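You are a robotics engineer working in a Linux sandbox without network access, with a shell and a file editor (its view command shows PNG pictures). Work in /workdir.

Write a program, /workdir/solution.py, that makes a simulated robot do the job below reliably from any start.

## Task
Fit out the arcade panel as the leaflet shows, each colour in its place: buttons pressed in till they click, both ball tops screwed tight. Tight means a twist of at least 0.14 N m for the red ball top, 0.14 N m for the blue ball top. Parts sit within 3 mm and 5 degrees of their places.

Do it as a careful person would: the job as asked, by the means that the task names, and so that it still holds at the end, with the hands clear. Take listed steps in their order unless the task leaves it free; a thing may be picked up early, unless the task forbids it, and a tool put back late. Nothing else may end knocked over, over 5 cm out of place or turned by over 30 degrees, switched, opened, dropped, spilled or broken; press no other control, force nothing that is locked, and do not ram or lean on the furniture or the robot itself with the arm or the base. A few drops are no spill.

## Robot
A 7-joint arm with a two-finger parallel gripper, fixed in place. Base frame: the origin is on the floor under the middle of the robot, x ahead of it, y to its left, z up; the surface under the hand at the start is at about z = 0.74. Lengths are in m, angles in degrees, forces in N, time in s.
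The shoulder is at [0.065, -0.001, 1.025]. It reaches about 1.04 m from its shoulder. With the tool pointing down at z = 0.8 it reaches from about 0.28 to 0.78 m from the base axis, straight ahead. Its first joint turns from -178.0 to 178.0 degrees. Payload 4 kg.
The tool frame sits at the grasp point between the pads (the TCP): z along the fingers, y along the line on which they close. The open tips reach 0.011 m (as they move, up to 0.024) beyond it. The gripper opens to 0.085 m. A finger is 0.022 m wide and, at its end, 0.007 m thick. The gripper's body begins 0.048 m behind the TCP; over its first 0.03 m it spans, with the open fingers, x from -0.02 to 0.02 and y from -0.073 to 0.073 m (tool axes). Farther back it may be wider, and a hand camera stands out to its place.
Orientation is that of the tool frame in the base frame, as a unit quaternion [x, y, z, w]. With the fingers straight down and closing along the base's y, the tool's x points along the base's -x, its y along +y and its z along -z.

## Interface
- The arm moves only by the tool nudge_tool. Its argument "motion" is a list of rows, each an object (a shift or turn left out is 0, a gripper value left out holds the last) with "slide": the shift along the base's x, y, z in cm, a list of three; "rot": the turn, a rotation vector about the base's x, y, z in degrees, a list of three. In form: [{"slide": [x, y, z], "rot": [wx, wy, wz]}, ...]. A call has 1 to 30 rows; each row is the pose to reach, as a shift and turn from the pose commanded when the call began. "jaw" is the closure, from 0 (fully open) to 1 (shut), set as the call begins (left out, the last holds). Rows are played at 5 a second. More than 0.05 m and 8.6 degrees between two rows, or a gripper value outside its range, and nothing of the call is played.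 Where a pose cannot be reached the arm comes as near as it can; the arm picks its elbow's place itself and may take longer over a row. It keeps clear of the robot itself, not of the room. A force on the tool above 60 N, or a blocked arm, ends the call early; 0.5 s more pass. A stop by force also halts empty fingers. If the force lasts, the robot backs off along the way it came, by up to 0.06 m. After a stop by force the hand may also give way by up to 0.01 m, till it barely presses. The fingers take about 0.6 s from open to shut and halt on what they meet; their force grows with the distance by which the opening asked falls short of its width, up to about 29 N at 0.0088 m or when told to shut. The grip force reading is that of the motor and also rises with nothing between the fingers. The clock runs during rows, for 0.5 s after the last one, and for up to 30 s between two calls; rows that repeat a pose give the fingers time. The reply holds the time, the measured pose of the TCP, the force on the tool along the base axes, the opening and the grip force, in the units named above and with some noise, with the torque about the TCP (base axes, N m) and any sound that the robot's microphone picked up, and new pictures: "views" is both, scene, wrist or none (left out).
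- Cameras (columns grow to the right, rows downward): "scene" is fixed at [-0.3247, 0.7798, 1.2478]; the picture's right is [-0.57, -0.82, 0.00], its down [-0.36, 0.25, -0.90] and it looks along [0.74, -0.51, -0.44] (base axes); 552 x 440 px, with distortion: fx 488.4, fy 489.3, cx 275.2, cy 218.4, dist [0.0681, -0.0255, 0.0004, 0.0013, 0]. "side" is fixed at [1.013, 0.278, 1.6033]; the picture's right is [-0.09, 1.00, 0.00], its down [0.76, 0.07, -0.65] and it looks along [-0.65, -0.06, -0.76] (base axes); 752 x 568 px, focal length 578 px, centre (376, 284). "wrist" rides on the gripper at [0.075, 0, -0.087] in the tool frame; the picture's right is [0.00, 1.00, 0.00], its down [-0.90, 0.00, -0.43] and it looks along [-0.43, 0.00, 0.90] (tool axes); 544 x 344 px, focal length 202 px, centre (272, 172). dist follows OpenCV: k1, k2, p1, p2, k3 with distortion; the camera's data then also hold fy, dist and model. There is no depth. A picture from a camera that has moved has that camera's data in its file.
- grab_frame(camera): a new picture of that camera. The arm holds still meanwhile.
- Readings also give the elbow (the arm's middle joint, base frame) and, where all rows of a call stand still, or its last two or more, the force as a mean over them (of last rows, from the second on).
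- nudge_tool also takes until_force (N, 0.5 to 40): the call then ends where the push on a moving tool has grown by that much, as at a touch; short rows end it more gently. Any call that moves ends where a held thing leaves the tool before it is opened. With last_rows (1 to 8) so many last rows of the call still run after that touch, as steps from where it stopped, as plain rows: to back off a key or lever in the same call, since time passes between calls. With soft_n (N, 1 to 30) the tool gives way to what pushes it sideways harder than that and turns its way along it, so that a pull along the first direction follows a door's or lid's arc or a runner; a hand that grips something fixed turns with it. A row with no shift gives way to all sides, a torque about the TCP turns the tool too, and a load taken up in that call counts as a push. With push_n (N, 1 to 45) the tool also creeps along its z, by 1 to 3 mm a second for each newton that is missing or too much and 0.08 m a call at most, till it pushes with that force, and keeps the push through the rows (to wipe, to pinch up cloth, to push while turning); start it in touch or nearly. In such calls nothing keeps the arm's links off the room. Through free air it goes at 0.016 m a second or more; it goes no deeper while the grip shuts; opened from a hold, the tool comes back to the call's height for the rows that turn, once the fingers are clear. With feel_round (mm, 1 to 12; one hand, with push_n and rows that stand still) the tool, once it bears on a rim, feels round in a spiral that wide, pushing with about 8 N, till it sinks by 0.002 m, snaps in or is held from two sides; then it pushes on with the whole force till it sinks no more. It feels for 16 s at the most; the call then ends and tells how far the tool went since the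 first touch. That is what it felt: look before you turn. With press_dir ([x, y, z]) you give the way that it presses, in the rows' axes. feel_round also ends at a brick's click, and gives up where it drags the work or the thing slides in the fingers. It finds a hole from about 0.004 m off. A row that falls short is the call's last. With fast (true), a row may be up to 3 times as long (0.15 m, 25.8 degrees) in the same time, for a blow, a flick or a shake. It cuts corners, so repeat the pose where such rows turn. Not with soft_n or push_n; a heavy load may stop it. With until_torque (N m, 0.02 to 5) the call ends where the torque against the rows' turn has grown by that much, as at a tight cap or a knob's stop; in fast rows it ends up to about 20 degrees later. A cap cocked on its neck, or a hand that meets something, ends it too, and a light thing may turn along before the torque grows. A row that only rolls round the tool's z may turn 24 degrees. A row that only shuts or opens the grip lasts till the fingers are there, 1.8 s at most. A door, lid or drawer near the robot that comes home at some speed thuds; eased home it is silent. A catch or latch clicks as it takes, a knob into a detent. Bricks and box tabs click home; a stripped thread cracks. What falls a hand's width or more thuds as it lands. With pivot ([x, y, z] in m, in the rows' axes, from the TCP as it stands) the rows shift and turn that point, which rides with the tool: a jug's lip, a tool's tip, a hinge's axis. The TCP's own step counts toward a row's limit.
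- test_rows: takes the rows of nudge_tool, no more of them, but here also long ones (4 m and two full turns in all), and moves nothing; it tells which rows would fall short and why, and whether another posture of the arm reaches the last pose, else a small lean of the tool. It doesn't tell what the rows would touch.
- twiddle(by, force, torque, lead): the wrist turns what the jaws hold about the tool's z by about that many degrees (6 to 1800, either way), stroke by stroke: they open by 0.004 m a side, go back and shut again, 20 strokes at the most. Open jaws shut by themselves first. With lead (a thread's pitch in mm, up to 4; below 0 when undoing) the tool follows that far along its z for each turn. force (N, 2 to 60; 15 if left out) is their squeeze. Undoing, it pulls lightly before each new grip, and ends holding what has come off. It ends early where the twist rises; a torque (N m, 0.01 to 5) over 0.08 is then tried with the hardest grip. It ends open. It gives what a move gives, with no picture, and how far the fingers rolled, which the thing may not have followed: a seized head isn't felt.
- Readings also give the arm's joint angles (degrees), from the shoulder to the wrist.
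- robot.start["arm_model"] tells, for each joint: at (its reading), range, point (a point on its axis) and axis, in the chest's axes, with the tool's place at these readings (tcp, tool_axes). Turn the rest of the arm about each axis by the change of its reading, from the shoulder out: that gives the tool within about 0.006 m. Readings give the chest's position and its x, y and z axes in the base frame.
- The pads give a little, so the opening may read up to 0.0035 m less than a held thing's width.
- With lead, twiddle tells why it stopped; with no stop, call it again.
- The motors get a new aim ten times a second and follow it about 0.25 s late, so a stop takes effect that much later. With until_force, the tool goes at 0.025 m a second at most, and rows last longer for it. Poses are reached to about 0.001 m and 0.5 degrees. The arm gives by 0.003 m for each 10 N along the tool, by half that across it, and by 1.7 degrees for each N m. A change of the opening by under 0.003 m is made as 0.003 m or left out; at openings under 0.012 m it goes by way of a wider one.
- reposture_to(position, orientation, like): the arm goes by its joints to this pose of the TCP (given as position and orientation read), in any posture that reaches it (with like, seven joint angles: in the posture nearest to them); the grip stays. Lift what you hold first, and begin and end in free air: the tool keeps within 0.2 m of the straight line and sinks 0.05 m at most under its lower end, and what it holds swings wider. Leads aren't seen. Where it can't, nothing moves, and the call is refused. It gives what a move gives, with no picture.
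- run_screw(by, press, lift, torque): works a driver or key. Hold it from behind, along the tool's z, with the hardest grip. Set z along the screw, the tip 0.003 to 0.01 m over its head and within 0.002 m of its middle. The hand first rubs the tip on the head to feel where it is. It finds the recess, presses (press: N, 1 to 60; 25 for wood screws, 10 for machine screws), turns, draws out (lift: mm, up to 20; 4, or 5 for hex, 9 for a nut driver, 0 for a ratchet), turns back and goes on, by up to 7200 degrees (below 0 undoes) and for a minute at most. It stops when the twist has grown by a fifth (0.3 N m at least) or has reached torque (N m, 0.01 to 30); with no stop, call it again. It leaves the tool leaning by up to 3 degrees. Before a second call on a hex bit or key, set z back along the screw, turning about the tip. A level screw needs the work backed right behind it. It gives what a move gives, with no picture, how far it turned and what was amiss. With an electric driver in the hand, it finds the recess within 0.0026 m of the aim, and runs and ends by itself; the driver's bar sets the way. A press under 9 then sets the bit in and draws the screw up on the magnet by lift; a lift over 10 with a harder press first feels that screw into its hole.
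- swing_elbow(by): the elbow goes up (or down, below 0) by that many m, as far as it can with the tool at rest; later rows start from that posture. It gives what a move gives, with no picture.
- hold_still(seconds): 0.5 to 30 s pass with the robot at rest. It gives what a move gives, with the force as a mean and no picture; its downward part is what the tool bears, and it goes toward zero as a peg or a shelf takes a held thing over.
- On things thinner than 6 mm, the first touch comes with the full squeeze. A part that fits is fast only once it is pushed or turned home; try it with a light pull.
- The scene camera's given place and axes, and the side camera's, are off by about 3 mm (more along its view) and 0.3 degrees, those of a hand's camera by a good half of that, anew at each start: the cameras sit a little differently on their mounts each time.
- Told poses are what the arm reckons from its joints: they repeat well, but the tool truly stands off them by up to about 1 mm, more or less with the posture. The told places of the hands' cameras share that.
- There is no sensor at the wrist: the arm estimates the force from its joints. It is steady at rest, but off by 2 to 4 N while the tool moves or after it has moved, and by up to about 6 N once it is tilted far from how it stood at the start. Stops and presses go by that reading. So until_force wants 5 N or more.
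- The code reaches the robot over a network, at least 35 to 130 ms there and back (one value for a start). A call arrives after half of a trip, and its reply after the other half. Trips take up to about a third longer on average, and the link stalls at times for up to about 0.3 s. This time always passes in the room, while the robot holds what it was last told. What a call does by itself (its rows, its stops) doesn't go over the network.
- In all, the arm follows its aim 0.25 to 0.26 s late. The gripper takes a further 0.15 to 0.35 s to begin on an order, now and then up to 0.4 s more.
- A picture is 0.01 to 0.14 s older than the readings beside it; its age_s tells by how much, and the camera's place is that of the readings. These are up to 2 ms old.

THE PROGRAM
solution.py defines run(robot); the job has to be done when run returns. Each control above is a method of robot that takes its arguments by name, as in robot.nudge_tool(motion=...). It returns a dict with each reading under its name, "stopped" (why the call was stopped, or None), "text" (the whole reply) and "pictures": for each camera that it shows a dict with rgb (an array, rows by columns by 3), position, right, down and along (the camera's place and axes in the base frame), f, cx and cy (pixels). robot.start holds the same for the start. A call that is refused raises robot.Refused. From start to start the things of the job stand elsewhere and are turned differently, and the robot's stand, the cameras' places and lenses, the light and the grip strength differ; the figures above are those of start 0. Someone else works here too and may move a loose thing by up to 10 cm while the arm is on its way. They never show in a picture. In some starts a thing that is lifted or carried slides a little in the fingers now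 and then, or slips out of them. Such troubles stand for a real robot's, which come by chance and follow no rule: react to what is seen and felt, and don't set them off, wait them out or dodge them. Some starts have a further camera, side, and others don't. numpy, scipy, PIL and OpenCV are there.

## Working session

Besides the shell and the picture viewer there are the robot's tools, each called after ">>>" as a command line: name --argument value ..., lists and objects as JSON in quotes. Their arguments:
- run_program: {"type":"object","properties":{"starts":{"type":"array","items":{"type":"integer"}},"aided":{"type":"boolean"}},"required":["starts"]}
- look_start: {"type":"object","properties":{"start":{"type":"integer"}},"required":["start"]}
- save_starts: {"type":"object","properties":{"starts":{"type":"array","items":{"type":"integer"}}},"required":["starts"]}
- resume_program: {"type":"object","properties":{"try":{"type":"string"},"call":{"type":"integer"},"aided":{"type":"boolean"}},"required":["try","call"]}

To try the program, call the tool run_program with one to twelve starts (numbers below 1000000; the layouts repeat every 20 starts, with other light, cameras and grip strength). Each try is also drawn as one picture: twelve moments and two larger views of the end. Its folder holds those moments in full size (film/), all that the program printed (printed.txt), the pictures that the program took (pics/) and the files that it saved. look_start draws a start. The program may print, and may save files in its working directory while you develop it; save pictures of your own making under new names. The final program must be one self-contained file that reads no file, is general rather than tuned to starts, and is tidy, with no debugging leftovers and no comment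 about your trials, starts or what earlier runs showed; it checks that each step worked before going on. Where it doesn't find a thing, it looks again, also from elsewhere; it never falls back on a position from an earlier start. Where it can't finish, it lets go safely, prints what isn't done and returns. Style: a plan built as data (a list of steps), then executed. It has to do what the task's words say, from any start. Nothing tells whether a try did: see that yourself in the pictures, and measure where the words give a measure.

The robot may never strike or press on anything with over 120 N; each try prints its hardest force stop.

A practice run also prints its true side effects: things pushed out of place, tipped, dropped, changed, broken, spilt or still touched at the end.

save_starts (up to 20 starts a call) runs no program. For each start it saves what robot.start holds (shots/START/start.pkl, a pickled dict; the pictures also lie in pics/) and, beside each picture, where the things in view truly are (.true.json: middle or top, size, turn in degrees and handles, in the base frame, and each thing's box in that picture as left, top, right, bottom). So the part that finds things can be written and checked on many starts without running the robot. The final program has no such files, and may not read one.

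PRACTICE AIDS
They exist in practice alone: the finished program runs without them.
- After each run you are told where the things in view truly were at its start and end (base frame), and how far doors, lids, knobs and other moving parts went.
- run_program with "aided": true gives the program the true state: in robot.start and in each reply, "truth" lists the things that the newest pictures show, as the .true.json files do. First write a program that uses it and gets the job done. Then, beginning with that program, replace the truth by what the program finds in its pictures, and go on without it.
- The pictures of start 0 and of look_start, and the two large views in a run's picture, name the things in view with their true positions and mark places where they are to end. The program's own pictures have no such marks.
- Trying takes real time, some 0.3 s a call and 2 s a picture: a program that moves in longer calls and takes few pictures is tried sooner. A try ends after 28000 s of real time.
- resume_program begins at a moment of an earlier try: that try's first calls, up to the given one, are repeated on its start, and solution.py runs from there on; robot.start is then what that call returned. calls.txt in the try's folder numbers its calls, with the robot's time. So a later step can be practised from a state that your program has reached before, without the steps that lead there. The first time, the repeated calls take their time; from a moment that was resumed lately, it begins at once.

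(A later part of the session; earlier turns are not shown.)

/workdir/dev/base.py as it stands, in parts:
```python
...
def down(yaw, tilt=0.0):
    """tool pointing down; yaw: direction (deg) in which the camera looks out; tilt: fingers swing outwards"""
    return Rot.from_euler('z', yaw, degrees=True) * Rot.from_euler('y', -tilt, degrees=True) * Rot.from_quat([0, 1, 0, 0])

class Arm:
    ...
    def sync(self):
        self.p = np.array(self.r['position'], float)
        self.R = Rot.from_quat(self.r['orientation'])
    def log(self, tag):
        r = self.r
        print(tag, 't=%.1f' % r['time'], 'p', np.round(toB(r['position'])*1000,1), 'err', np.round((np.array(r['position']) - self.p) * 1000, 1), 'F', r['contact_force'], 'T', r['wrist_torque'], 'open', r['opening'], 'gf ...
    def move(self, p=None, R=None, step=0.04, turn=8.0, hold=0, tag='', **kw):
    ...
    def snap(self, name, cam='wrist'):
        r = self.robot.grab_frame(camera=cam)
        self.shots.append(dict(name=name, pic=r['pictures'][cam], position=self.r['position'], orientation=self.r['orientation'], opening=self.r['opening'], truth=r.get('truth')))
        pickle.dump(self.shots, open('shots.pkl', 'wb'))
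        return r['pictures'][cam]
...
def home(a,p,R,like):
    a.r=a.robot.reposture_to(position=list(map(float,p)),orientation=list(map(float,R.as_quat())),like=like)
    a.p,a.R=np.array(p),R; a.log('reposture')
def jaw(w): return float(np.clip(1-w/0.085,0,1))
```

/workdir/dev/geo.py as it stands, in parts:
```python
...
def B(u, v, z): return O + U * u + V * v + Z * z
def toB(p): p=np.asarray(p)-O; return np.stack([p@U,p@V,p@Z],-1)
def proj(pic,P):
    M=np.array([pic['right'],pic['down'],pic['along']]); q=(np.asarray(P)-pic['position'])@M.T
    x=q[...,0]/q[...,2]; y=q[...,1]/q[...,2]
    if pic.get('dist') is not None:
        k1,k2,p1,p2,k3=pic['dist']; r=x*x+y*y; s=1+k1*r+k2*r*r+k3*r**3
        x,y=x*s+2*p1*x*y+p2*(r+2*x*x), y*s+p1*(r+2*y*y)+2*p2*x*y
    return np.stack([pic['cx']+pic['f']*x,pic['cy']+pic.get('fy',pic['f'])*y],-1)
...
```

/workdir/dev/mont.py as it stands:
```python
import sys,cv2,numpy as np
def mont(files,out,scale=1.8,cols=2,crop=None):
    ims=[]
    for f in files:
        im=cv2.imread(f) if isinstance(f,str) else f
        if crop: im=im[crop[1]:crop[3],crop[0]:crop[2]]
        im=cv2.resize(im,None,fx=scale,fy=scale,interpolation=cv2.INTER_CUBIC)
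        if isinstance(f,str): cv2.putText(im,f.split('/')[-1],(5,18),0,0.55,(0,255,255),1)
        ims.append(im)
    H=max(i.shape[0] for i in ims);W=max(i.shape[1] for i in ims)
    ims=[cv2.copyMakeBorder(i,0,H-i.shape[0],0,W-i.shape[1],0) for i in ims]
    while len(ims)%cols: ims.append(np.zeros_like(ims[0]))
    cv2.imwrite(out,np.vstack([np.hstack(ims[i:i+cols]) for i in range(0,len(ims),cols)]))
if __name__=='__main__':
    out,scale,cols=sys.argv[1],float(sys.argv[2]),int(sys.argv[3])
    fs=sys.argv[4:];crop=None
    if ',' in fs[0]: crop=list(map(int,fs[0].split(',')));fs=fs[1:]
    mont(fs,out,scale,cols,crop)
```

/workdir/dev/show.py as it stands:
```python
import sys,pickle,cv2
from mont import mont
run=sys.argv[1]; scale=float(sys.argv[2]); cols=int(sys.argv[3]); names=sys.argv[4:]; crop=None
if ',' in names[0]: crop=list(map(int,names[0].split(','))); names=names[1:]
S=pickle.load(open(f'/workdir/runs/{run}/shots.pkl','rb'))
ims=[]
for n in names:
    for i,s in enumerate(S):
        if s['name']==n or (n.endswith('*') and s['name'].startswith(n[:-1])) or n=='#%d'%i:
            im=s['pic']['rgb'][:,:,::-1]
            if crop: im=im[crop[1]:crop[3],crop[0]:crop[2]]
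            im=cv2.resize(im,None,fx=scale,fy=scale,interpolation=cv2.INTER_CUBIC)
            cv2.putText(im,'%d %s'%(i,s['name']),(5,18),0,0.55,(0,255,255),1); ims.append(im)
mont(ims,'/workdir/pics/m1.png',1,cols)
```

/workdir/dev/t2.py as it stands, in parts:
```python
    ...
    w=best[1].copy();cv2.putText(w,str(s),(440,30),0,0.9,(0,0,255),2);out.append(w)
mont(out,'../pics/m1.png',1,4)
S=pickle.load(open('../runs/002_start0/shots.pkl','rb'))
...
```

View /workdir/pics/m2.png

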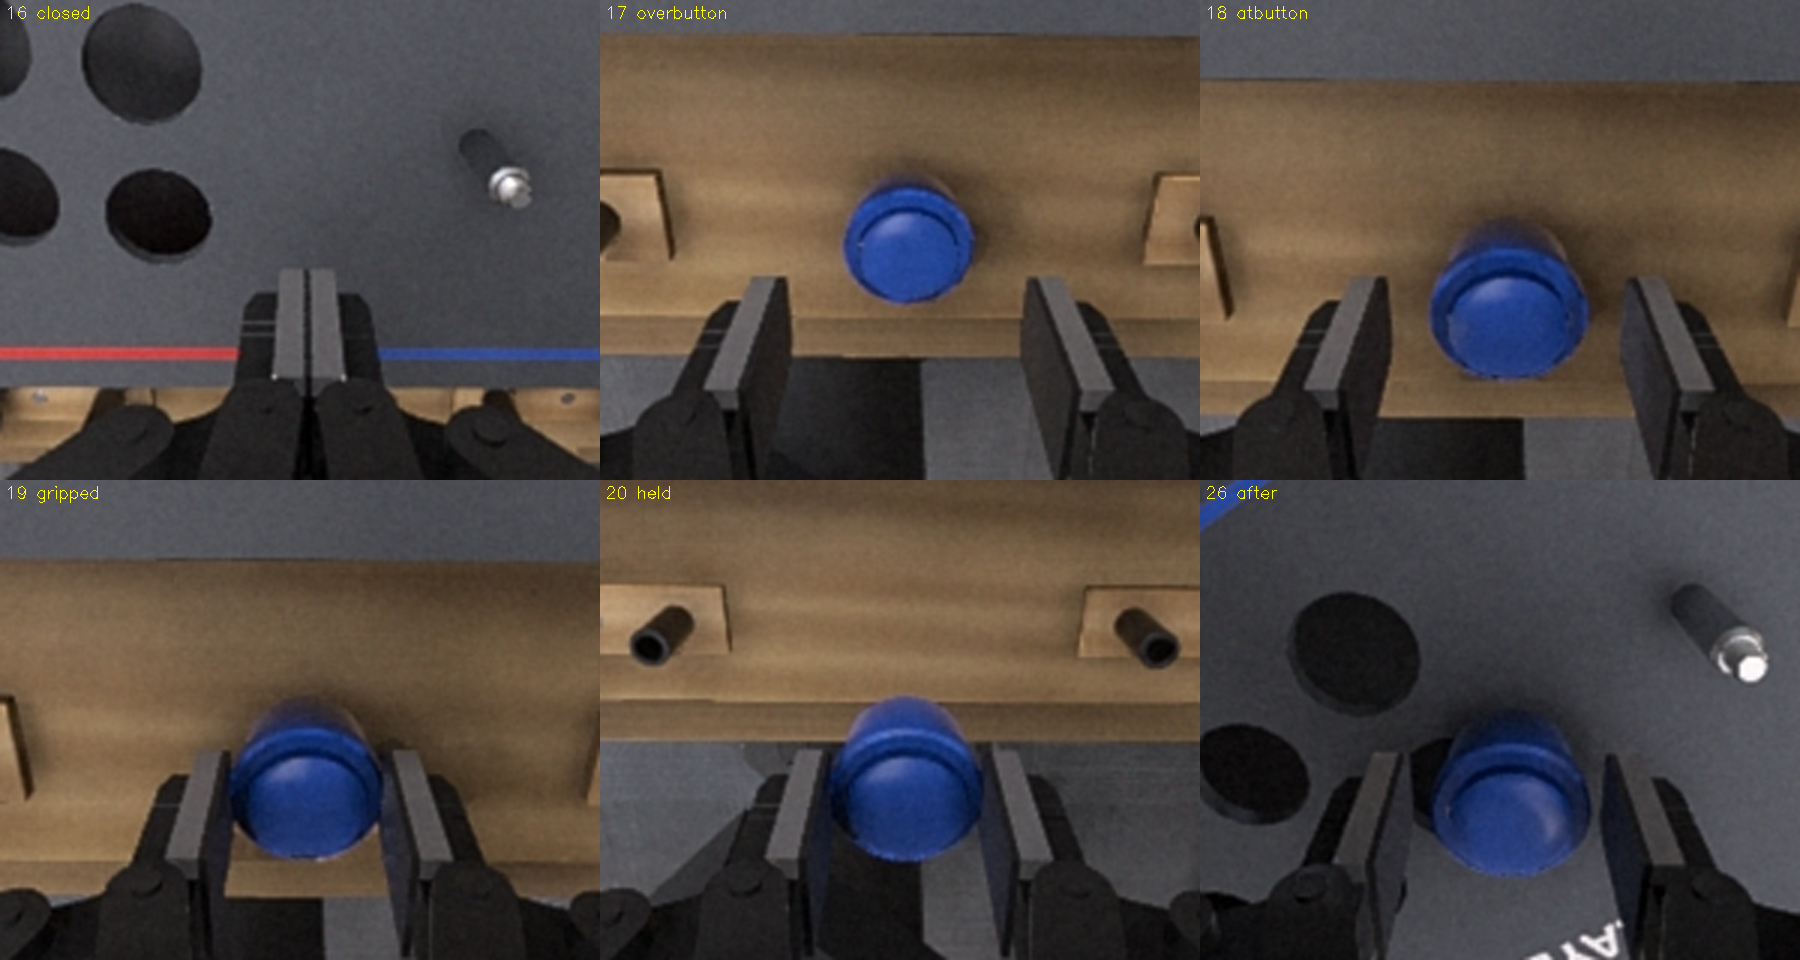

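View /workdir/pics/m1.png

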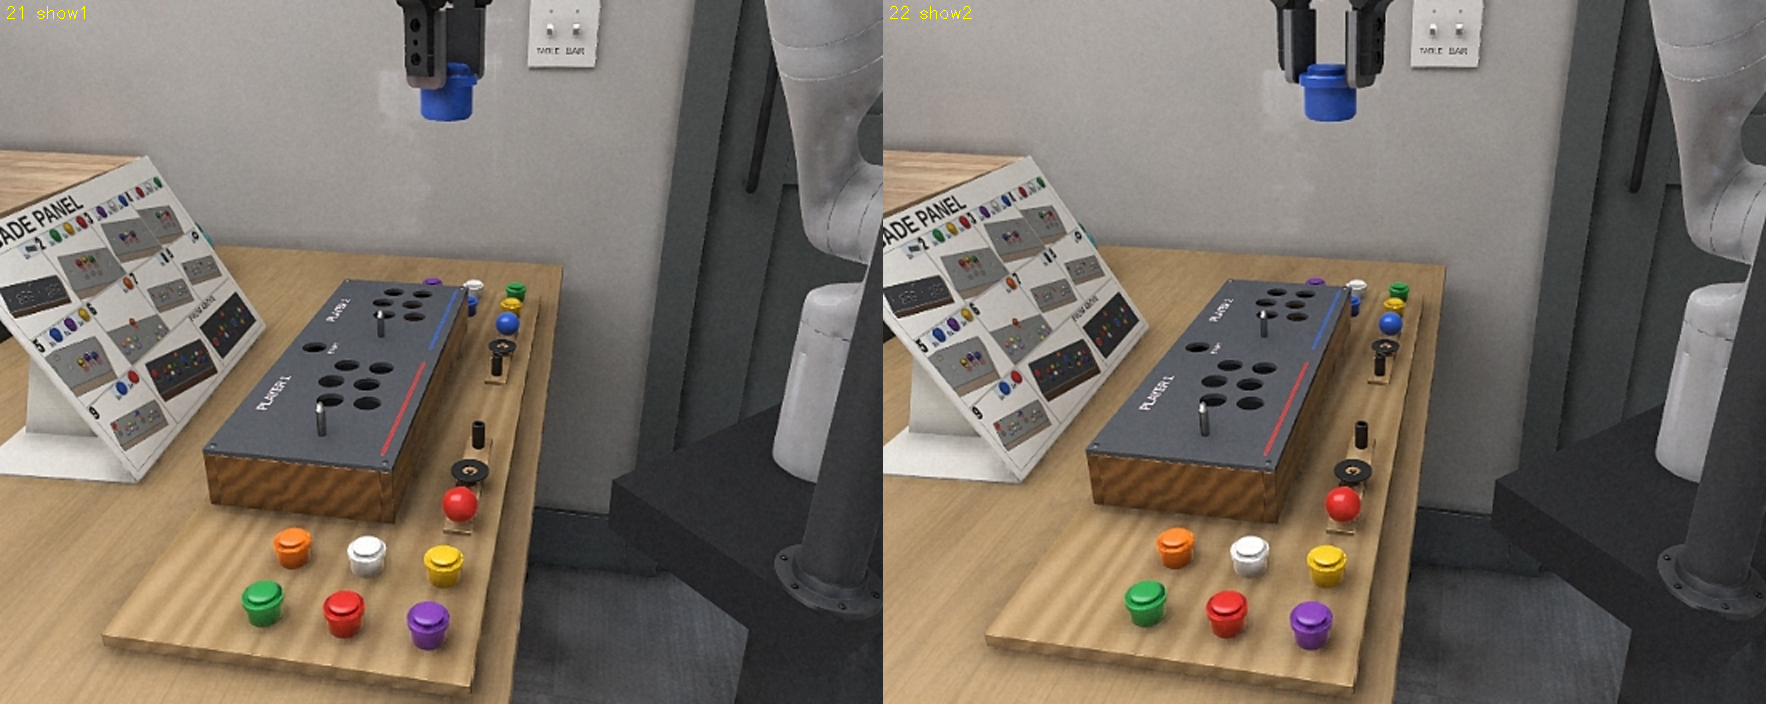

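```bash
cd /workdir/dev; cat > ba.py <<'E'
from geo import *
from scipy.optimize import least_squares
from scipy.ndimage import gaussian_filter1d
import sys
S=pickle.load(open('../runs/004_start0/shots.pkl','rb'))[:16]
holes0=np.array([(-125,3),(-83,15),(-41,9),(-125,-39),(-83,-27),(-41,-33),(115,3),(157,15),(199,9),(115,-39),(157,-27),(199,-33),(0,62)])/1000.
def model(g):
    holes=holes0+g[:26].reshape(-1,2)/1000; r=0.015+g[26]/1000
    P=[];N=[];K=[]
    a=np.arange(24)*np.pi/12; n=np.stack([np.cos(a),np.sin(a)],1)
    for h in holes: P.append(h+r*n);N.append(n);K+=[0]*24
    def rect(u0,u1,v0,v1,k,st=0.008):
        nu,nv={1:(25,2),2:(25,2),3:(50,20)}[k]
        t=(np.arange(nu)+.5)/nu; s=(np.arange(nv)+.5)/nv
        for v,sg in((v0,-1),(v1,1)): P.append(np.stack([u0+(u1-u0)*t,v+0*t],1));N.append(np.tile([0,sg],(nu,1)));K.extend([k]*nu)
        for u,sg in((u0,-1),(u1,1)): P.append(np.stack([u+0*s,v0+(v1-v0)*s],1));N.append(np.tile([sg,0],(nv,1)));K.extend([k]*nv)
    e=g[27:]/1000
    rect(-.2215+e[0],-.019+e[1],-.082+e[4],-.077+e[5],1);rect(.019+e[2],.2215+e[3],-.082+e[4],-.077+e[5],2);rect(-.24+e[6],.24+e[7],-.095+e[8],.095+e[9],3)
    return np.vstack(P),np.vstack(N),np.array(K)
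def cam(pic,m):
    M=np.array([pic['right'],pic['down'],pic['along']]); u,s,vt=np.linalg.svd(M);M=u@vt
    pos=pic['position']+M.T@m[:3]/1000; M=Rot.from_rotvec(m[3:6],degrees=True).as_matrix().T@M
    return dict(position=pos,right=M[0],down=M[1],along=M[2],f=pic['f']*(1+m[6]/1000),cx=pic['cx'],cy=pic['cy'])
def world(P,q):
    c,s=np.cos(np.radians(-45+q[3])),np.sin(np.radians(-45+q[3]))
    o=B(-0.002,0.1565,0.827)+q[:3]/1000
    return o+P[:,:1]*np.array([c,s,0])+P[:,1:]*np.array([-s,c,0])
def measure(pic,c,P,N,K,q,reach):
    W=world(P,q);px=proj(c,W);T=np.stack([-N[:,1],N[:,0]],1)
    t=proj(c,world(P+T*1e-4,q))-px;t/=np.linalg.norm(t,axis=1)[:,None];n=np.stack([t[:,1],-t[:,0]],1)
    n*=np.sign(((proj(c,world(P+N*1e-4,q))-px)*n).sum(1))[:,None]
    s=np.arange(-reach-2,reach+2.01,0.25)
    im=pic['rgb'].astype(np.float32)
    prof=0
    for k in(-1,0,1):
        xy=(px[:,None]+s[None,:,None]*n[:,None]+k*t[:,None]-0.5).astype(np.float32)
        prof=prof+cv2.remap(im,xy[...,0],xy[...,1],cv2.INTER_CUBIC)/3
    d=gaussian_filter1d(prof,2.4,axis=1,order=1)*4
    w=np.array([[.33,.33,.33],[-1,0,0],[0,0,-1],[1,0,-1]])[K]
    g=(d*w[:,None]).sum(2); g[:,:8]=0;g[:,-8:]=0
    i=np.clip(g.argmax(1),1,len(s)-2);j=np.arange(len(P));a,b,cc=g[j,i-1],g[j,i],g[j,i+1]
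    off=s[i]+0.25*0.5*(a-cc)/np.minimum(a-2*b+cc,-1e-6)
    ok=(b>5)&(px[:,0]>6)&(px[:,0]<538)&(px[:,1]>6)&(px[:,1]<195)&(np.abs(off)<reach-.3)
    view=(W-c['position']);Nw=world(P+N,q)-W
    facing=(view*Nw).sum(1)/np.linalg.norm(view,axis=1)
    ok&=~((K==0)&(facing>0.0)); ok&=~((K==3)&(facing<0.0))
    return px+off[:,None]*n,n,ok
g=np.zeros(37);q=np.zeros(4);m=np.zeros(7);e=np.zeros((len(S),6))
for it,reach in enumerate((6,3,2,2)):
    P,N,K=model(g);obs=[measure(s['pic'],cam(s['pic'],m+np.r_[e[i],0]),P,N,K,q,reach) for i,s in enumerate(S)]
    def res(x,det=False):
        g,q,m,e=x[:37],x[37:41],x[41:48],x[48:].reshape(-1,6);P,N,K=model(g);W=world(P,q);r=[]
        for s,(px,n,ok),ee in zip(S,obs,e): r.append(((proj(cam(s['pic'],m+np.r_[ee,0]),W[ok])-px[ok])*n[ok]).sum(1))
        if det: return r
        return np.concatenate(r+[g*0.05,g[:26].reshape(-1,2)[:12].mean(0)*50,[50*(g[:26].reshape(-1,2)[:12,1]*holes0[:12,0]).sum(),(q[2])*5,m[6]*3,50*(g[:26].reshape(-1,2)[:12,0]*holes0[:12,0]).sum()],m[:3]*.05,(e*[1,1,1,6,6,6]).ravel()*.5])
    x=least_squares(res,np.r_[g,q,m,e.ravel()],loss='soft_l1',f_scale=0.3,max_nfev=15).x
    g,q,m,e=x[:37],x[37:41],x[41:48],x[48:].reshape(-1,6)
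np.set_printoptions(suppress=True,precision=2,linewidth=200)
print(holes0*1000+g[:26].reshape(-1,2),g[26:],q,m,sep='\n')
for s,r,ee in zip(S,res(x,True),e): print(s['name'],len(r),round(np.median(abs(r)),3),ee)
print(toB(world(np.zeros((1,2)),q))*1000)
E
python3 ba.py
```

```text
[[-124.99    2.97]
 [ -82.94   15.03]
 [ -41.01    9.04]
 [-125.    -39.  ]
 [ -83.03  -27.  ]
 [ -41.03  -33.02]
 [ 115.      2.98]
 [ 157.     14.99]
 [ 199.04    8.96]
 [ 114.99  -39.05]
 [ 157.    -26.94]
 [ 198.98  -32.96]
 [  -0.07   63.03]]
[-0.2   0.61 -0.43  0.49 -0.67  0.12 -0.78  0.27 -0.26  1.07  0.75]
[ 0.44 -2.1  -0.   -0.  ]
[-1.52  0.5  -2.47  0.12 -0.04 -0.19 -0.  ]
c0 379 0.217 [ 0.25 -0.33  0.15 -0.05 -0.01  0.01]
cal-135 208 0.077 [-0.05  0.15 -0.06  0.08  0.01  0.02]
cal-90 180 0.099 [-0.16 -0.1   0.02  0.01  0.1   0.03]
cal-45 137 0.078 [ 0.09  0.22  0.05 -0.01  0.03 -0.  ]
cal0 194 0.11 [-0.09 -0.15  0.1  -0.06 -0.    0.04]
cal-90 180 0.097 [-0.26 -0.01 -0.17  0.03  0.09  0.04]
cal-180 204 0.095 [-0.12  0.01  0.2   0.01 -0.04 -0.03]
cal-225 132 0.094 [-0.01 -0.2  -0.1  -0.04 -0.04 -0.03]
cal-270 207 0.102 [ 0.13  0.12 -0.08 -0.04 -0.03 -0.03]
low-0.15_-135 111 0.127 [ 0.12  0.02  0.04  0.04 -0.06 -0.03]
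low-0.15_-45 90 0.071 [ 0.04 -0.03  0.01 -0.02  0.04  0.04]
low-0.08_-45 100 0.095 [-0.12  0.09  0.17 -0.06  0.03  0.02]
low0.08_-45 95 0.106 [ 0.28 -0.14 -0.11  0.    0.02 -0.03]
low0.15_-135 143 0.083 [ 0.04  0.14  0.07  0.12 -0.02  0.02]
low0.15_-225 118 0.145 [ 0.16  0.23 -0.1   0.04 -0.07 -0.04]
low0.08_-225 107 0.131 [-0.32 -0.04 -0.2   0.   -0.03 -0.04]
[[ -0.2  155.33 827.  ]]
```

```bash
cd /workdir/dev; cat > t3.py <<'E'
from geo import *
from mont import mont
S=pickle.load(open('../runs/004_start0/shots.pkl','rb'))
def cam(pic,m=np.array([-1.52,0.5,-2.47,0.12,-0.04,-0.19])):
    M=np.array([pic['right'],pic['down'],pic['along']]); u,s,vt=np.linalg.svd(M);M=u@vt
    pos=pic['position']+M.T@m[:3]/1000; M=Rot.from_rotvec(m[3:6],degrees=True).as_matrix().T@M
    return dict(position=pos,right=M[0],down=M[1],along=M[2],f=pic['f'],cx=pic['cx'],cy=pic['cy'],rgb=pic['rgb'])
def elev(c,base,h0,h1,half,res=0.0001,gain=1):
    d=base-c['position'];d[2]=0;d/=np.linalg.norm(d);s=np.array([d[1],-d[0],0])
    a=np.arange(-half,half,res);z=np.arange(h1,h0,-res)
    P=base+a[None,:,None]*s+z[:,None,None]*Z
    q=(proj(c,P)-0.5).astype(np.float32)
    im=cv2.remap(c['rgb'],q[...,0],q[...,1],cv2.INTER_CUBIC)[:,:,::-1]
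    im=np.clip(im*float(gain),0,255).astype(np.uint8).copy()
    for k in range(int(h0*1000),int(h1*1000)):
        if k%5==0: y=int((h1-k/1000)/res);cv2.line(im,(0,y),(20,y),(0,255,255),1);cv2.putText(im,str(k),(22,y+4),0,0.4,(0,255,255),1)
    for k in range(-int(half*1000),int(half*1000)):
        if k%5==0: x=int((k/1000+half)/res);cv2.line(im,(x,0),(x,20 if k else 2000),(0,255,255),1)
    return im
if __name__=='__main__':
    ims=[]
    for i in (9,10,11): ims.append(elev(cam(S[i]['pic']),B(-0.1952,0.1553-0.011,0.827),-0.01,0.05,0.016,gain=1.6))
    for i in (13,14,15): ims.append(elev(cam(S[i]['pic']),B(0.0448,0.1553-0.011,0.827),-0.01,0.05,0.016,gain=1.6))
    for i in (21,22): ims.append(elev(S[i]['pic'],np.array(S[i]['position'])-Z*0.0415,-0.01,0.05,0.032)[:,160:480])
    ims.append(elev(cam(S[16]['pic']),B(0.0448,0.1553-0.011,0.827),-0.01,0.05,0.016,gain=1.6))
    ims.append(elev(cam(S[26]['pic']),B(0.0448,0.1553-0.011,0.827),-0.01,0.05,0.016,gain=1.6))
    ims.append(elev(cam(S[20]['pic']),B(-0.221,0,0.757),0.0,0.06,0.016))
    ims.append(elev(S[21]['pic'],B(-0.221,0,0.757),0.0,0.06,0.025))
    mont(ims,'../pics/m1.png',1,6)
E
python3 t3.py
```

```text
(no output)
```

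View /workdir/pics/m1.png

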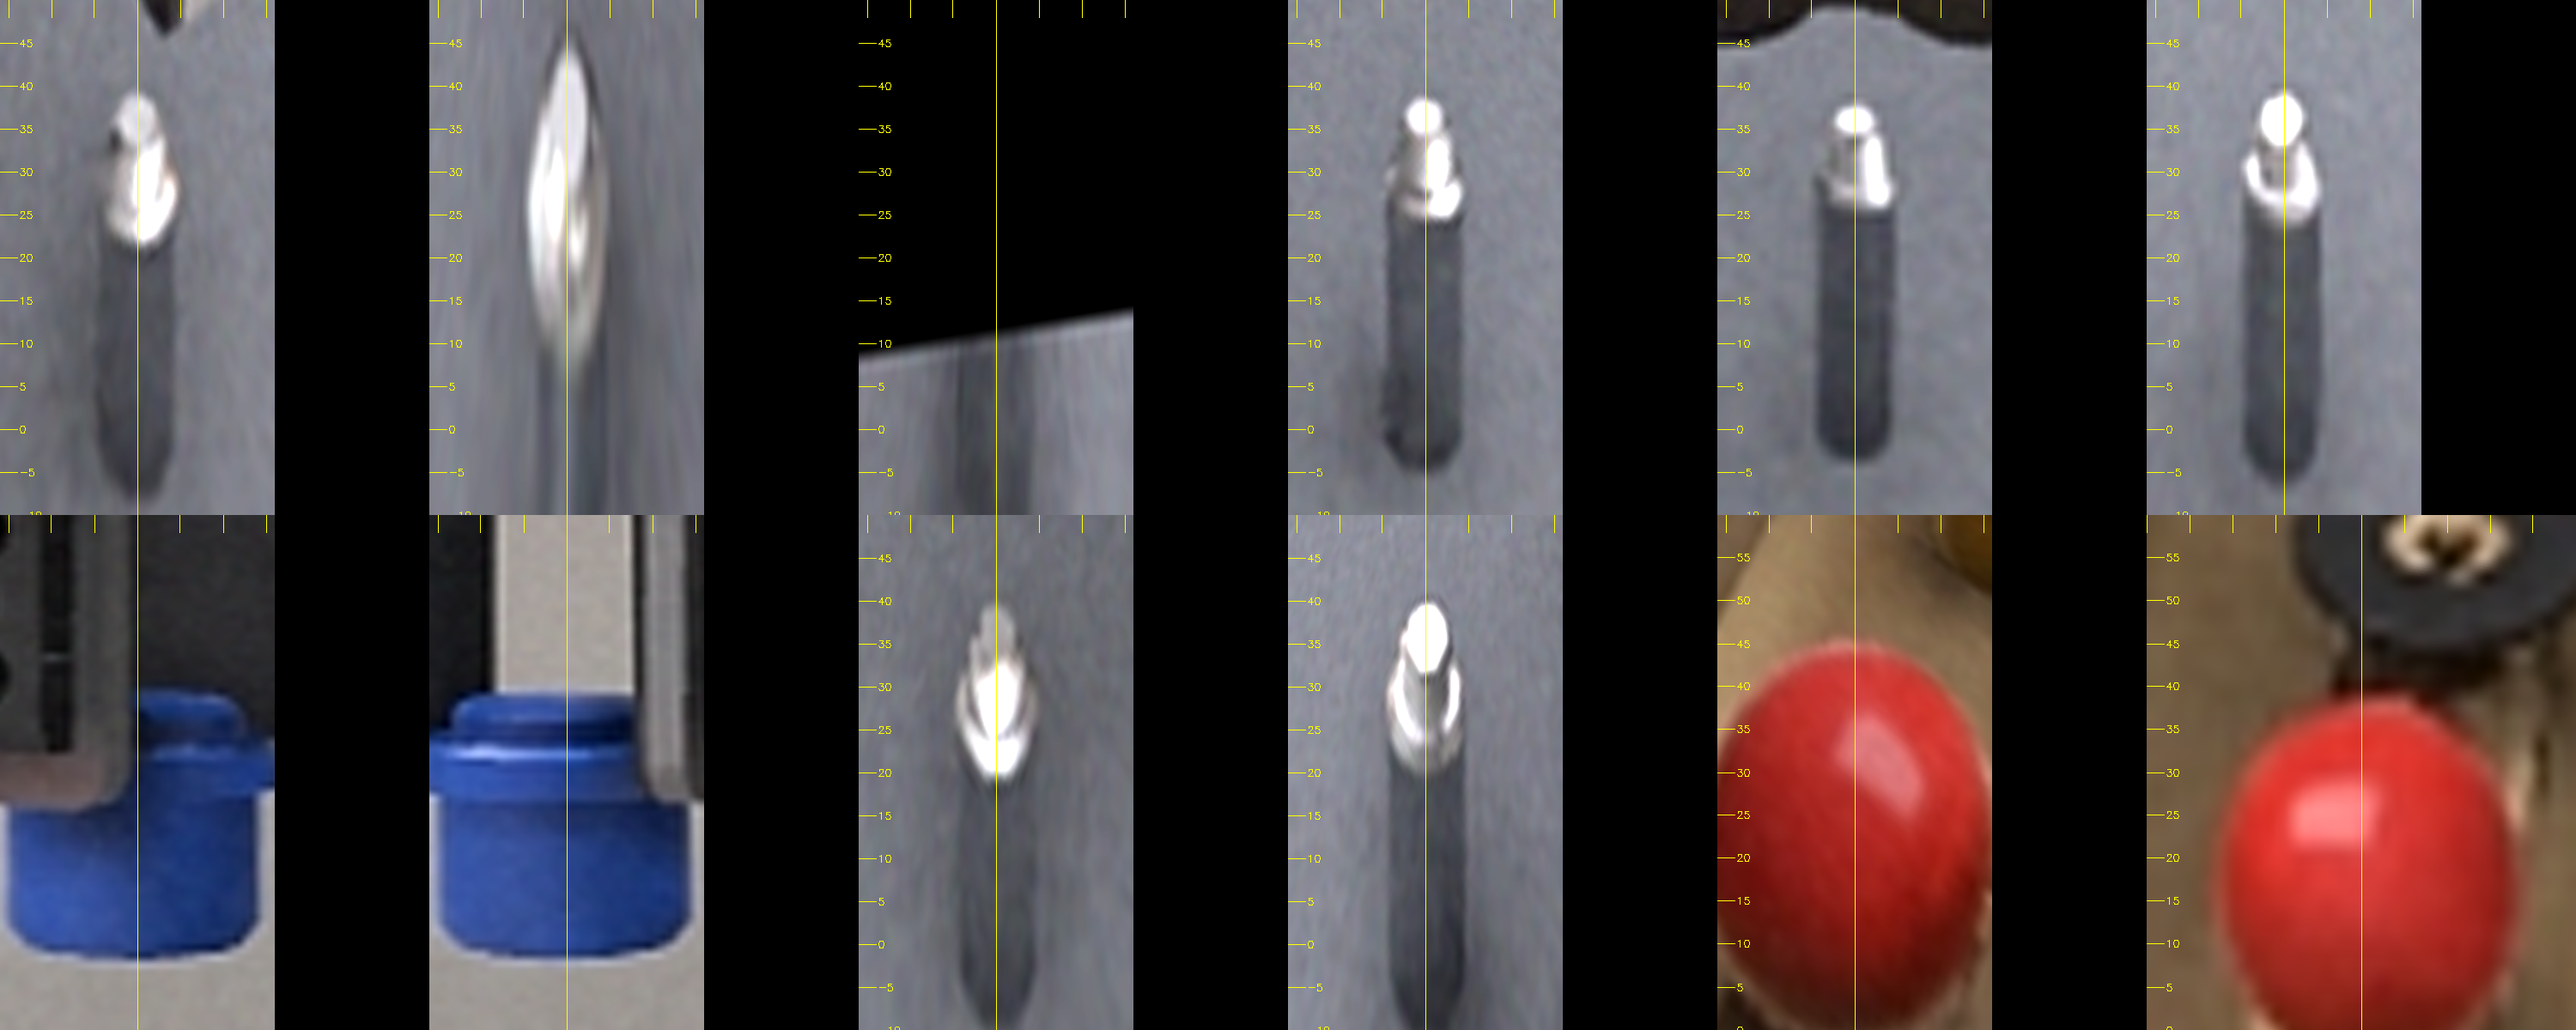

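```bash
cd /workdir; cat > dev/e3.py <<'E'
def Pn(u,v,z): return B(-0.0002+u/1000,0.1553+v/1000,0.827+z/1000)
def Bd(u,v,z): return B(-0.0002+u/1000,v/1000,0.757+z/1000)
def run(robot):
    a = Arm(robot)
    home(a,B(0,0.157,1.05),down(-135),[45,25,0,75,0,80,0])
    # button 1: stepwise
    a.move(Bd(0,0,90),jaw=jaw(0.05)); a.move(Bd(0,0,43),hold=1); a.move(jaw=1.0,hold=1); a.move(Bd(0,0,140))
    a.move(Pn(-125,-39,60),hold=1); a.snap('overhole'); a.move(Pn(-125,-39,45),hold=1)
    for k in range(13):
        a.move(a.p-Z*0.002,hold=0,tag='in')
        if abs(a.r['contact_force'][2])>15: break
    a.snap('inserted')
    a.move(jaw=jaw(0.042),hold=1); a.move(Pn(-125,-39,70)); a.snap('after')
    a.move(jaw=1.0,hold=1); a.move(Pn(-125,-39,45))
    a.move(Pn(-125,-39,28),step=0.002,until_force=5,tag='touch')
    for k in range(12):
        a.move(a.p-Z*0.001,hold=0,tag='press')
        if abs(a.r['contact_force'][2])>30: break
    a.move(Pn(-125,-39,70),jaw=jaw(0.05)); a.snap('after2')
    # sleeve
    a.move(Pn(-125,-39,100)); a.move(Bd(-89,0,170)); a.move(Bd(-89,0,90),jaw=jaw(0.035),hold=1); a.snap('oversleeve'); a.move(Bd(-89,0,42),hold=1); a.move(jaw=1.0,hold=1,tag='sleeve'); a.snap('sleeve')
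    a.move(Bd(-89,0,70),step=0.005); a.move(Bd(-89,0,170)); a.move(Pn(-195,-11,100)); a.move(Pn(-195,-11,76),hold=1); a.snap('overshaft')
    a.move(Pn(-195,-11,34),step=0.003,until_force=6,tag='sleeve down'); a.snap('sleeveon')
    a.move(jaw=jaw(0.03),hold=1); a.move(Pn(-195,-11,100),jaw=jaw(0.03)); a.snap('sleeveafter')
    # disc
    a.move(Bd(-155,0,170)); a.move(Bd(-155,0,90),jaw=jaw(0.056),hold=1); a.snap('overdisc'); a.move(Bd(-155,0,37),hold=1); a.move(jaw=1.0,hold=1,tag='disc'); a.snap('disc')
    a.move(Bd(-155,0,60),step=0.005); a.move(Bd(-155,0,170)); a.move(Pn(-195,-11,100)); a.move(Pn(-195,-11,63),hold=1); a.snap('overshaft2')
    a.move(Pn(-195,-11,20),step=0.003,until_force=6,tag='disc down'); a.snap('discon')
    a.move(a.p+Z*0.001)
    a.move(jaw=jaw(0.05),hold=1); a.move(Pn(-195,-11,100),jaw=jaw(0.05)); a.snap('discafter')
    # ball
    a.move(Bd(-221,0,170)); a.move(Bd(-221,0,90),jaw=jaw(0.052),hold=1); a.snap('overball'); a.move(Bd(-221,0,36),hold=1); a.move(jaw=1.0,hold=1,tag='ball'); a.snap('ball')
    a.move(Bd(-221,0,60),step=0.005); a.move(Bd(-221,0,170)); a.move(Pn(-195,-11,100)); a.move(Pn(-195,-11,72),hold=1); a.snap('overshaft3')
    a.move(Pn(-195,-11,52),step=0.002,until_force=5,tag='ball down'); a.snap('ballon')
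    for k in range(3):
        a.r=robot.twiddle(by=1800,force=15,torque=0.18,lead=1.0); a.log('twiddle'); print(a.r['text']); a.sync(); a.snap('tw%d'%k)
    a.move(Pn(-195,-11,120)); a.snap('end')
E
cat dev/base.py dev/e3.py > solution.py
```

```text
(no output)
```

>>> run_program --starts '[0]' --aided true

```text
start 0: the program ran to its end; ended at 271 s after 97 calls; force stops 0; side effects: none; picture: runs/005_start0/film.png
truly, at the start (base frame, m): shaft sleeve middle [0.275, 0.316, 0.778], turned 45.0 degrees; dust disc middle [0.228, 0.362, 0.774], turned 45.0 degrees; shaft sleeve middle [0.401, 0.19, 0.778], turned 45.0 degrees; dust disc middle [0.447, 0.143, 0.774], turned 45.0 degrees; red arcade button middle [0.65, 0.141, 0.771], turned 45.0 degrees; yellow arcade button middle [0.551, 0.042, 0.771], turned 45.0 degrees; green arcade button middle [0.601, -0.007, 0.771], turned 45.0 degrees; blue arcade button middle [0.338, 0.253, 0.771], turned 45.0 degrees; white arcade button middle [0.65, 0.042, 0.771], turned 45.0 degrees; purple arcade button middle [0.077, 0.516, 0.771], turned 45.0 degrees; green arcade button middle [0.176, 0.615, 0.771], turned 45.0 degrees; white arcade button middle [0.176, 0.516, 0.771], turned 45.0 degrees; red arcade button middle [0.127, 0.565, 0.771], turned 45.0 degrees; yellow arcade button middle [0.127, 0.466, 0.771], turned 45.0 degrees; purple arcade button middle [0.7, 0.092, 0.771], turned 45.0 degrees; blue arcade button middle [0.601, 0.092, 0.771], turned 45.0 degrees
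truly, at the end (base frame, m): shaft sleeve middle [0.302, 0.493, 0.842], turned 44.0 degrees; dust disc middle [0.301, 0.494, 0.828], turned 45.0 degrees; shaft sleeve middle [0.401, 0.19, 0.778], turned 45.0 degrees; dust disc middle [0.447, 0.143, 0.774], turned 45.0 degrees; red arcade button middle [0.65, 0.141, 0.771], turned 45.0 degrees; yellow arcade button middle [0.551, 0.042, 0.771], turned 45.0 degrees; green arcade button middle [0.601, -0.007, 0.771], turned 45.0 degrees; blue arcade button middle [0.332, 0.424, 0.823], turned 45.0 degrees; white arcade button middle [0.65, 0.042, 0.771], turned 45.0 degrees; purple arcade button middle [0.077, 0.516, 0.771], turned 45.0 degrees; green arcade button middle [0.176, 0.615, 0.771], turned 45.0 degrees; white arcade button middle [0.176, 0.516, 0.771], turned 45.0 degrees; red arcade button middle [0.127, 0.565, 0.771], turned 45.0 degrees; yellow arcade button middle [0.127, 0.466, 0.771], turned 45.0 degrees; purple arcade button middle [0.7, 0.092, 0.771], turned 45.0 degrees; blue arcade button middle [0.601, 0.092, 0.771], turned 45.0 degrees
 [0.9, -1.3, 0.6] T [0.19, 0.24, 0.14] open 0.0347 gf 28.1 stopped in row 5: the force on the tool changed by as much as was asked; the commanded pose now lies on the row's line, as far along as the tool got {'stopped in row 5': "the force on the tool changed by as much as was asked; the commanded pose now lies on the row's line, as far along as the tool got"}
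twiddle t=157.9 p [-195.   144.2  891.8] err [-0.7 -0.8 -0.8] F [0.1, -0.3, 1.1] T [0.05, 0.15, 0.23] open 0.0509 gf 0.1  {'mean force': [0.16, -0.4, 1.14], 'fingers rolled': 890.0, 'strokes': 6}
time: 157.9
position: [0.3021, 0.4929, 0.8918]
orientation: [-0.462, 0.887, 0.001, 0.004]
contact_force: [0.1, -0.3, 1.1]
mean force: [0.16, -0.4, 1.14]
wrist_torque: [0.05, 0.15, 0.23]
opening: 0.0509
grasp_force: 0.1
joint angles: [82.1, 42.4, 33.4, 78.9, -24.0, 65.3, -170.8]
elbow: [0.1058, 0.2829, 1.3331]
chest position: [0.0, 0.0, 1.0248]
chest axes: [[1.0, 0.0, 0.0], [0.0, 1.0, 0.0], [0.0, 0.0, 1.0]]
fingers rolled: 890.0
strokes: 6
twiddle t=218.5 p [-195.1  144.6  890.9] err [ 0.2  0.3 -0.9] F [0.3, 2.1, -0.2] T [-0.21, 0.11, 0.2] open 0.0509 gf 0.1  {'mean force': [0.21, 2.05, -0.36], 'fingers rolled': 720.0, 'strokes': 5}
time: 218.5
position: [0.3023, 0.4932, 0.8909]
orientation: [-0.461, 0.887, -0.005, 0.0]
contact_force: [0.3, 2.1, -0.2]
mean force: [0.21, 2.05, -0.36]
wrist_torque: [-0.21, 0.11, 0.2]
opening: 0.0509
grasp_force: 0.1
joint angles: [81.5, 42.8, 32.3, 78.0, -22.8, 66.1, -171.9]
elbow: [0.1091, 0.2839, 1.3309]
chest position: [0.0, 0.0, 1.0248]
chest axes: [[1.0, 0.0, 0.0], [0.0, 1.0, 0.0], [0.0, 0.0, 1.0]]
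fingers rolled: 720.0
strokes: 5
twiddle t=269.9 p [-195.2  144.8  890.8] err [ 0.1  0.2 -0.1] F [1.2, 1.0, -0.3] T [-0.06, 0.34, 0.02] open 0.0512 gf 0.2 the twist at the wrist rose to the torque asked for {'mean force': [1.16, 1.07, -0.4], 'fingers rolled': 373.0, 'strokes': 5}
time: 269.9
position: [0.3024, 0.4934, 0.8908]
orientation: [0.988, 0.156, 0.005, 0.009]
contact_force: [1.2, 1.0, -0.3]
mean force: [1.16, 1.07, -0.4]
wrist_torque: [-0.06, 0.34, 0.02]
opening: 0.0512
grasp_force: 0.2
joint angles: [62.1, 40.7, -3.8, 76.8, 3.9, 63.2, -48.9]
elbow: [0.193, 0.24, 1.344]
chest position: [0.0, 0.0, 1.0248]
chest axes: [[1.0, 0.0, 0.0], [0.0, 1.0, 0.0], [0.0, 0.0, 1.0]]
fingers rolled: 373.0
strokes: 5
stopped: the twist at the wrist rose to the torque asked for
 t=271.0 p [-195.2  144.5  947. ] err [0.1 0.1 0. ] F [0.7, -0.4, -0.8] T [0.01, 0.27, 0.2] open 0.0512 gf 0.2
```

```bash
cd /workdir; grep -E '^(in|touch|press|sleeve|disc|ball)' runs/005_start0/printed.txt | sed 's/the force on the tool changed.*//' | cut -c1-210; cd dev;  python3 show.py 005_start0 2 5 172,100,372,260 overhole inserted after after2 oversleeve sleeve overshaft sleeveon sleeveafter overdisc disc overshaft2 discon discafter overball ball overshaft3 ballon tw0 end
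```

```text
in t=15.6 p [-125.4  116.   870.1] err [-0.3 -0.1  0.1] F [1.1, 1.5, -2.1] T [-0.14, 0.21, 0.12] open 0.0339 gf 28.9  
in t=16.4 p [-125.3  116.1  868. ] err [-0.2 -0.1  0. ] F [1.2, 1.4, -1.7] T [-0.1, 0.19, 0.1] open 0.0339 gf 28.5  
in t=17.2 p [-125.4  116.2  865.9] err [-0.2  0.1 -0.1] F [1.3, 1.3, -1.4] T [-0.12, 0.23, 0.14] open 0.0339 gf 29.0  
in t=18.0 p [-125.4  116.4  863.4] err [-0.1  0.2 -0.6] F [1.4, 0.9, -1.4] T [-0.09, 0.32, 0.1] open 0.0339 gf 29.0  
in t=18.8 p [-125.2  116.2  862.5] err [-0.  -0.1  0.5] F [1.2, 0.5, -1.4] T [0.02, 0.34, 0.21] open 0.0339 gf 28.5  
in t=19.6 p [-125.2  116.5  860. ] err [0.1 0.1 0. ] F [1.1, 0.6, -1.3] T [0.17, 0.25, 0.19] open 0.0339 gf 28.8  
in t=20.4 p [-125.3  116.5  857.7] err [ 0.1  0.2 -0.3] F [1.6, 0.8, -1.9] T [-0.1, 0.44, 0.26] open 0.0339 gf 28.8  
in t=21.2 p [-125.3  116.4  855.6] err [-0.   0.1 -0.4] F [1.7, 0.9, -1.8] T [-0.02, 0.41, 0.08] open 0.0339 gf 29.0  
in t=22.0 p [-125.4  116.6  853.8] err [ 0.1  0.3 -0.2] F [1.7, 0.5, -1.7] T [0.11, 0.2, -0.01] open 0.0339 gf 28.7  
in t=22.8 p [-125.4  116.7  853.3] err [0.2 0.4 1.3] F [1.7, 0.9, 0.1] T [0.15, 0.19, 0.08] open 0.0339 gf 29.1  
in t=23.6 p [-125.4  116.9  853.1] err [0.3 0.5 3.1] F [1.1, 0.0, 4.0] T [0.13, 0.21, 0.08] open 0.0339 gf 28.7  
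in t=24.4 p [-125.4  116.9  853. ] err [0.3 0.5 5. ] F [1.6, 0.2, 7.0] T [0.16, 0.21, 0.09] open 0.0339 gf 28.8  
in t=25.2 p [-124.8  116.6  852.4] err [ 0.5 -0.1  6.4] F [1.5, -0.9, 9.5] T [0.02, 0.37, 0.17] open 0.0339 gf 28.7  {'heard': 'snap'}
touch t=32.9 p [-124.9  115.8  861. ] err [-0.1 -0.6  6. ] F [1.2, 0.5, 1.0] T [-0.23, 0.41, 0.15] open 0.0 gf 23.5 stopped in row 9: 
press t=33.6 p [-124.9  116.   861. ] err [0.1 0.1 1. ] F [1.2, 0.6, 2.3] T [-0.25, 0.43, 0.15] open 0.0 gf 19.2  
press t=34.4 p [-124.8  116.   860.9] err [0.2 0.1 1.9] F [1.1, 0.3, 4.4] T [-0.28, 0.44, 0.15] open 0.0 gf 19.1  
press t=35.2 p [-124.8  116.   860.9] err [0.2 0.1 2.9] F [0.6, -0.3, 6.5] T [-0.3, 0.44, 0.15] open 0.0 gf 19.1  
press t=36.0 p [-124.8  116.   860.9] err [0.2 0.1 3.9] F [0.4, -0.8, 8.3] T [-0.31, 0.47, 0.15] open 0.0 gf 19.4  
press t=36.8 p [-124.9  116.1  860.9] err [0.2 0.2 4.9] F [0.3, -1.1, 10.1] T [-0.33, 0.49, 0.15] open 0.0 gf 18.8  
press t=37.6 p [-124.9  116.2  860.9] err [0.2 0.3 5.9] F [-0.3, -1.9, 12.0] T [-0.33, 0.48, 0.14] open 0.0 gf 18.7  
press t=38.4 p [-125.1  116.2  860.9] err [0.1 0.4 6.9] F [-0.6, -2.2, 13.4] T [-0.34, 0.5, 0.11] open 0.0 gf 18.8  
press t=39.2 p [-125.1  116.2  860.9] err [0.1 0.4 7.9] F [-0.8, -2.9, 15.3] T [-0.35, 0.52, 0.12] open 0.0 gf 18.8  
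press t=40.0 p [-125.2  116.2  860.9] err [0.1 0.5 8.9] F [-1.1, -3.3, 17.0] T [-0.39, 0.52, 0.12] open 0.0 gf 19.0  
press t=40.8 p [-125.2  116.2  860.8] err [0.1 0.5 9.8] F [-1.4, -3.7, 18.7] T [-0.4, 0.52, 0.12] open 0.0 gf 18.7  
press t=41.6 p [-125.2  116.2  860.8] err [ 0.1  0.5 10.8] F [-1.7, -4.1, 20.5] T [-0.42, 0.53, 0.14] open 0.0 gf 19.3  
press t=42.4 p [-125.1  116.5  860.6] err [ 0.3  0.6 11.6] F [-2.0, -4.6, 22.3] T [-0.45, 0.54, 0.14] open 0.0 gf 18.9  
sleeve t=50.2 p [-89.7   0.1 798.7] err [-0.2  0.4 -0.3] F [1.2, 0.1, 0.7] T [0.24, 0.41, 0.2] open 0.0144 gf 29.2  {'mean force': [1.34, 0.02, 0.69]}
sleeve down t=59.5 p [-195.2  145.2  862.4] err [0.6 0.6 1.4] F [2.3, 1.7, 3.0] T [-0.24, -0.15, 0.1] open 0.0144 gf 28.2  
disc t=68.6 p [-155.6    0.3  794.1] err [-0.1  0.5  0.1] F [1.1, 0.0, 0.4] T [0.08, 0.17, 0.14] open 0.04 gf 28.7  {'mean force': [1.08, 0.22, 0.48]}
disc down t=77.6 p [-195.5  144.9  849.4] err [0.2 0.6 2.4] F [1.7, -0.7, 5.4] T [-0.15, 0.4, 0.16] open 0.04 gf 28.5  
ball t=87.0 p [-221.7    0.1  793.2] err [-0.3  0.4  0.2] F [0.4, 1.2, 1.1] T [-0.13, 0.2, 0.16] open 0.0347 gf 28.7  {'mean force': [0.56, 0.85, 0.88]}
ball down t=94.1 p [-195.1  145.3  892.6] err [ 0.8  0.6 13.6] F [0.9, -1.3, 0.6] T [0.19, 0.24, 0.14] open 0.0347 gf 28.1 stopped in row 5: 
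```

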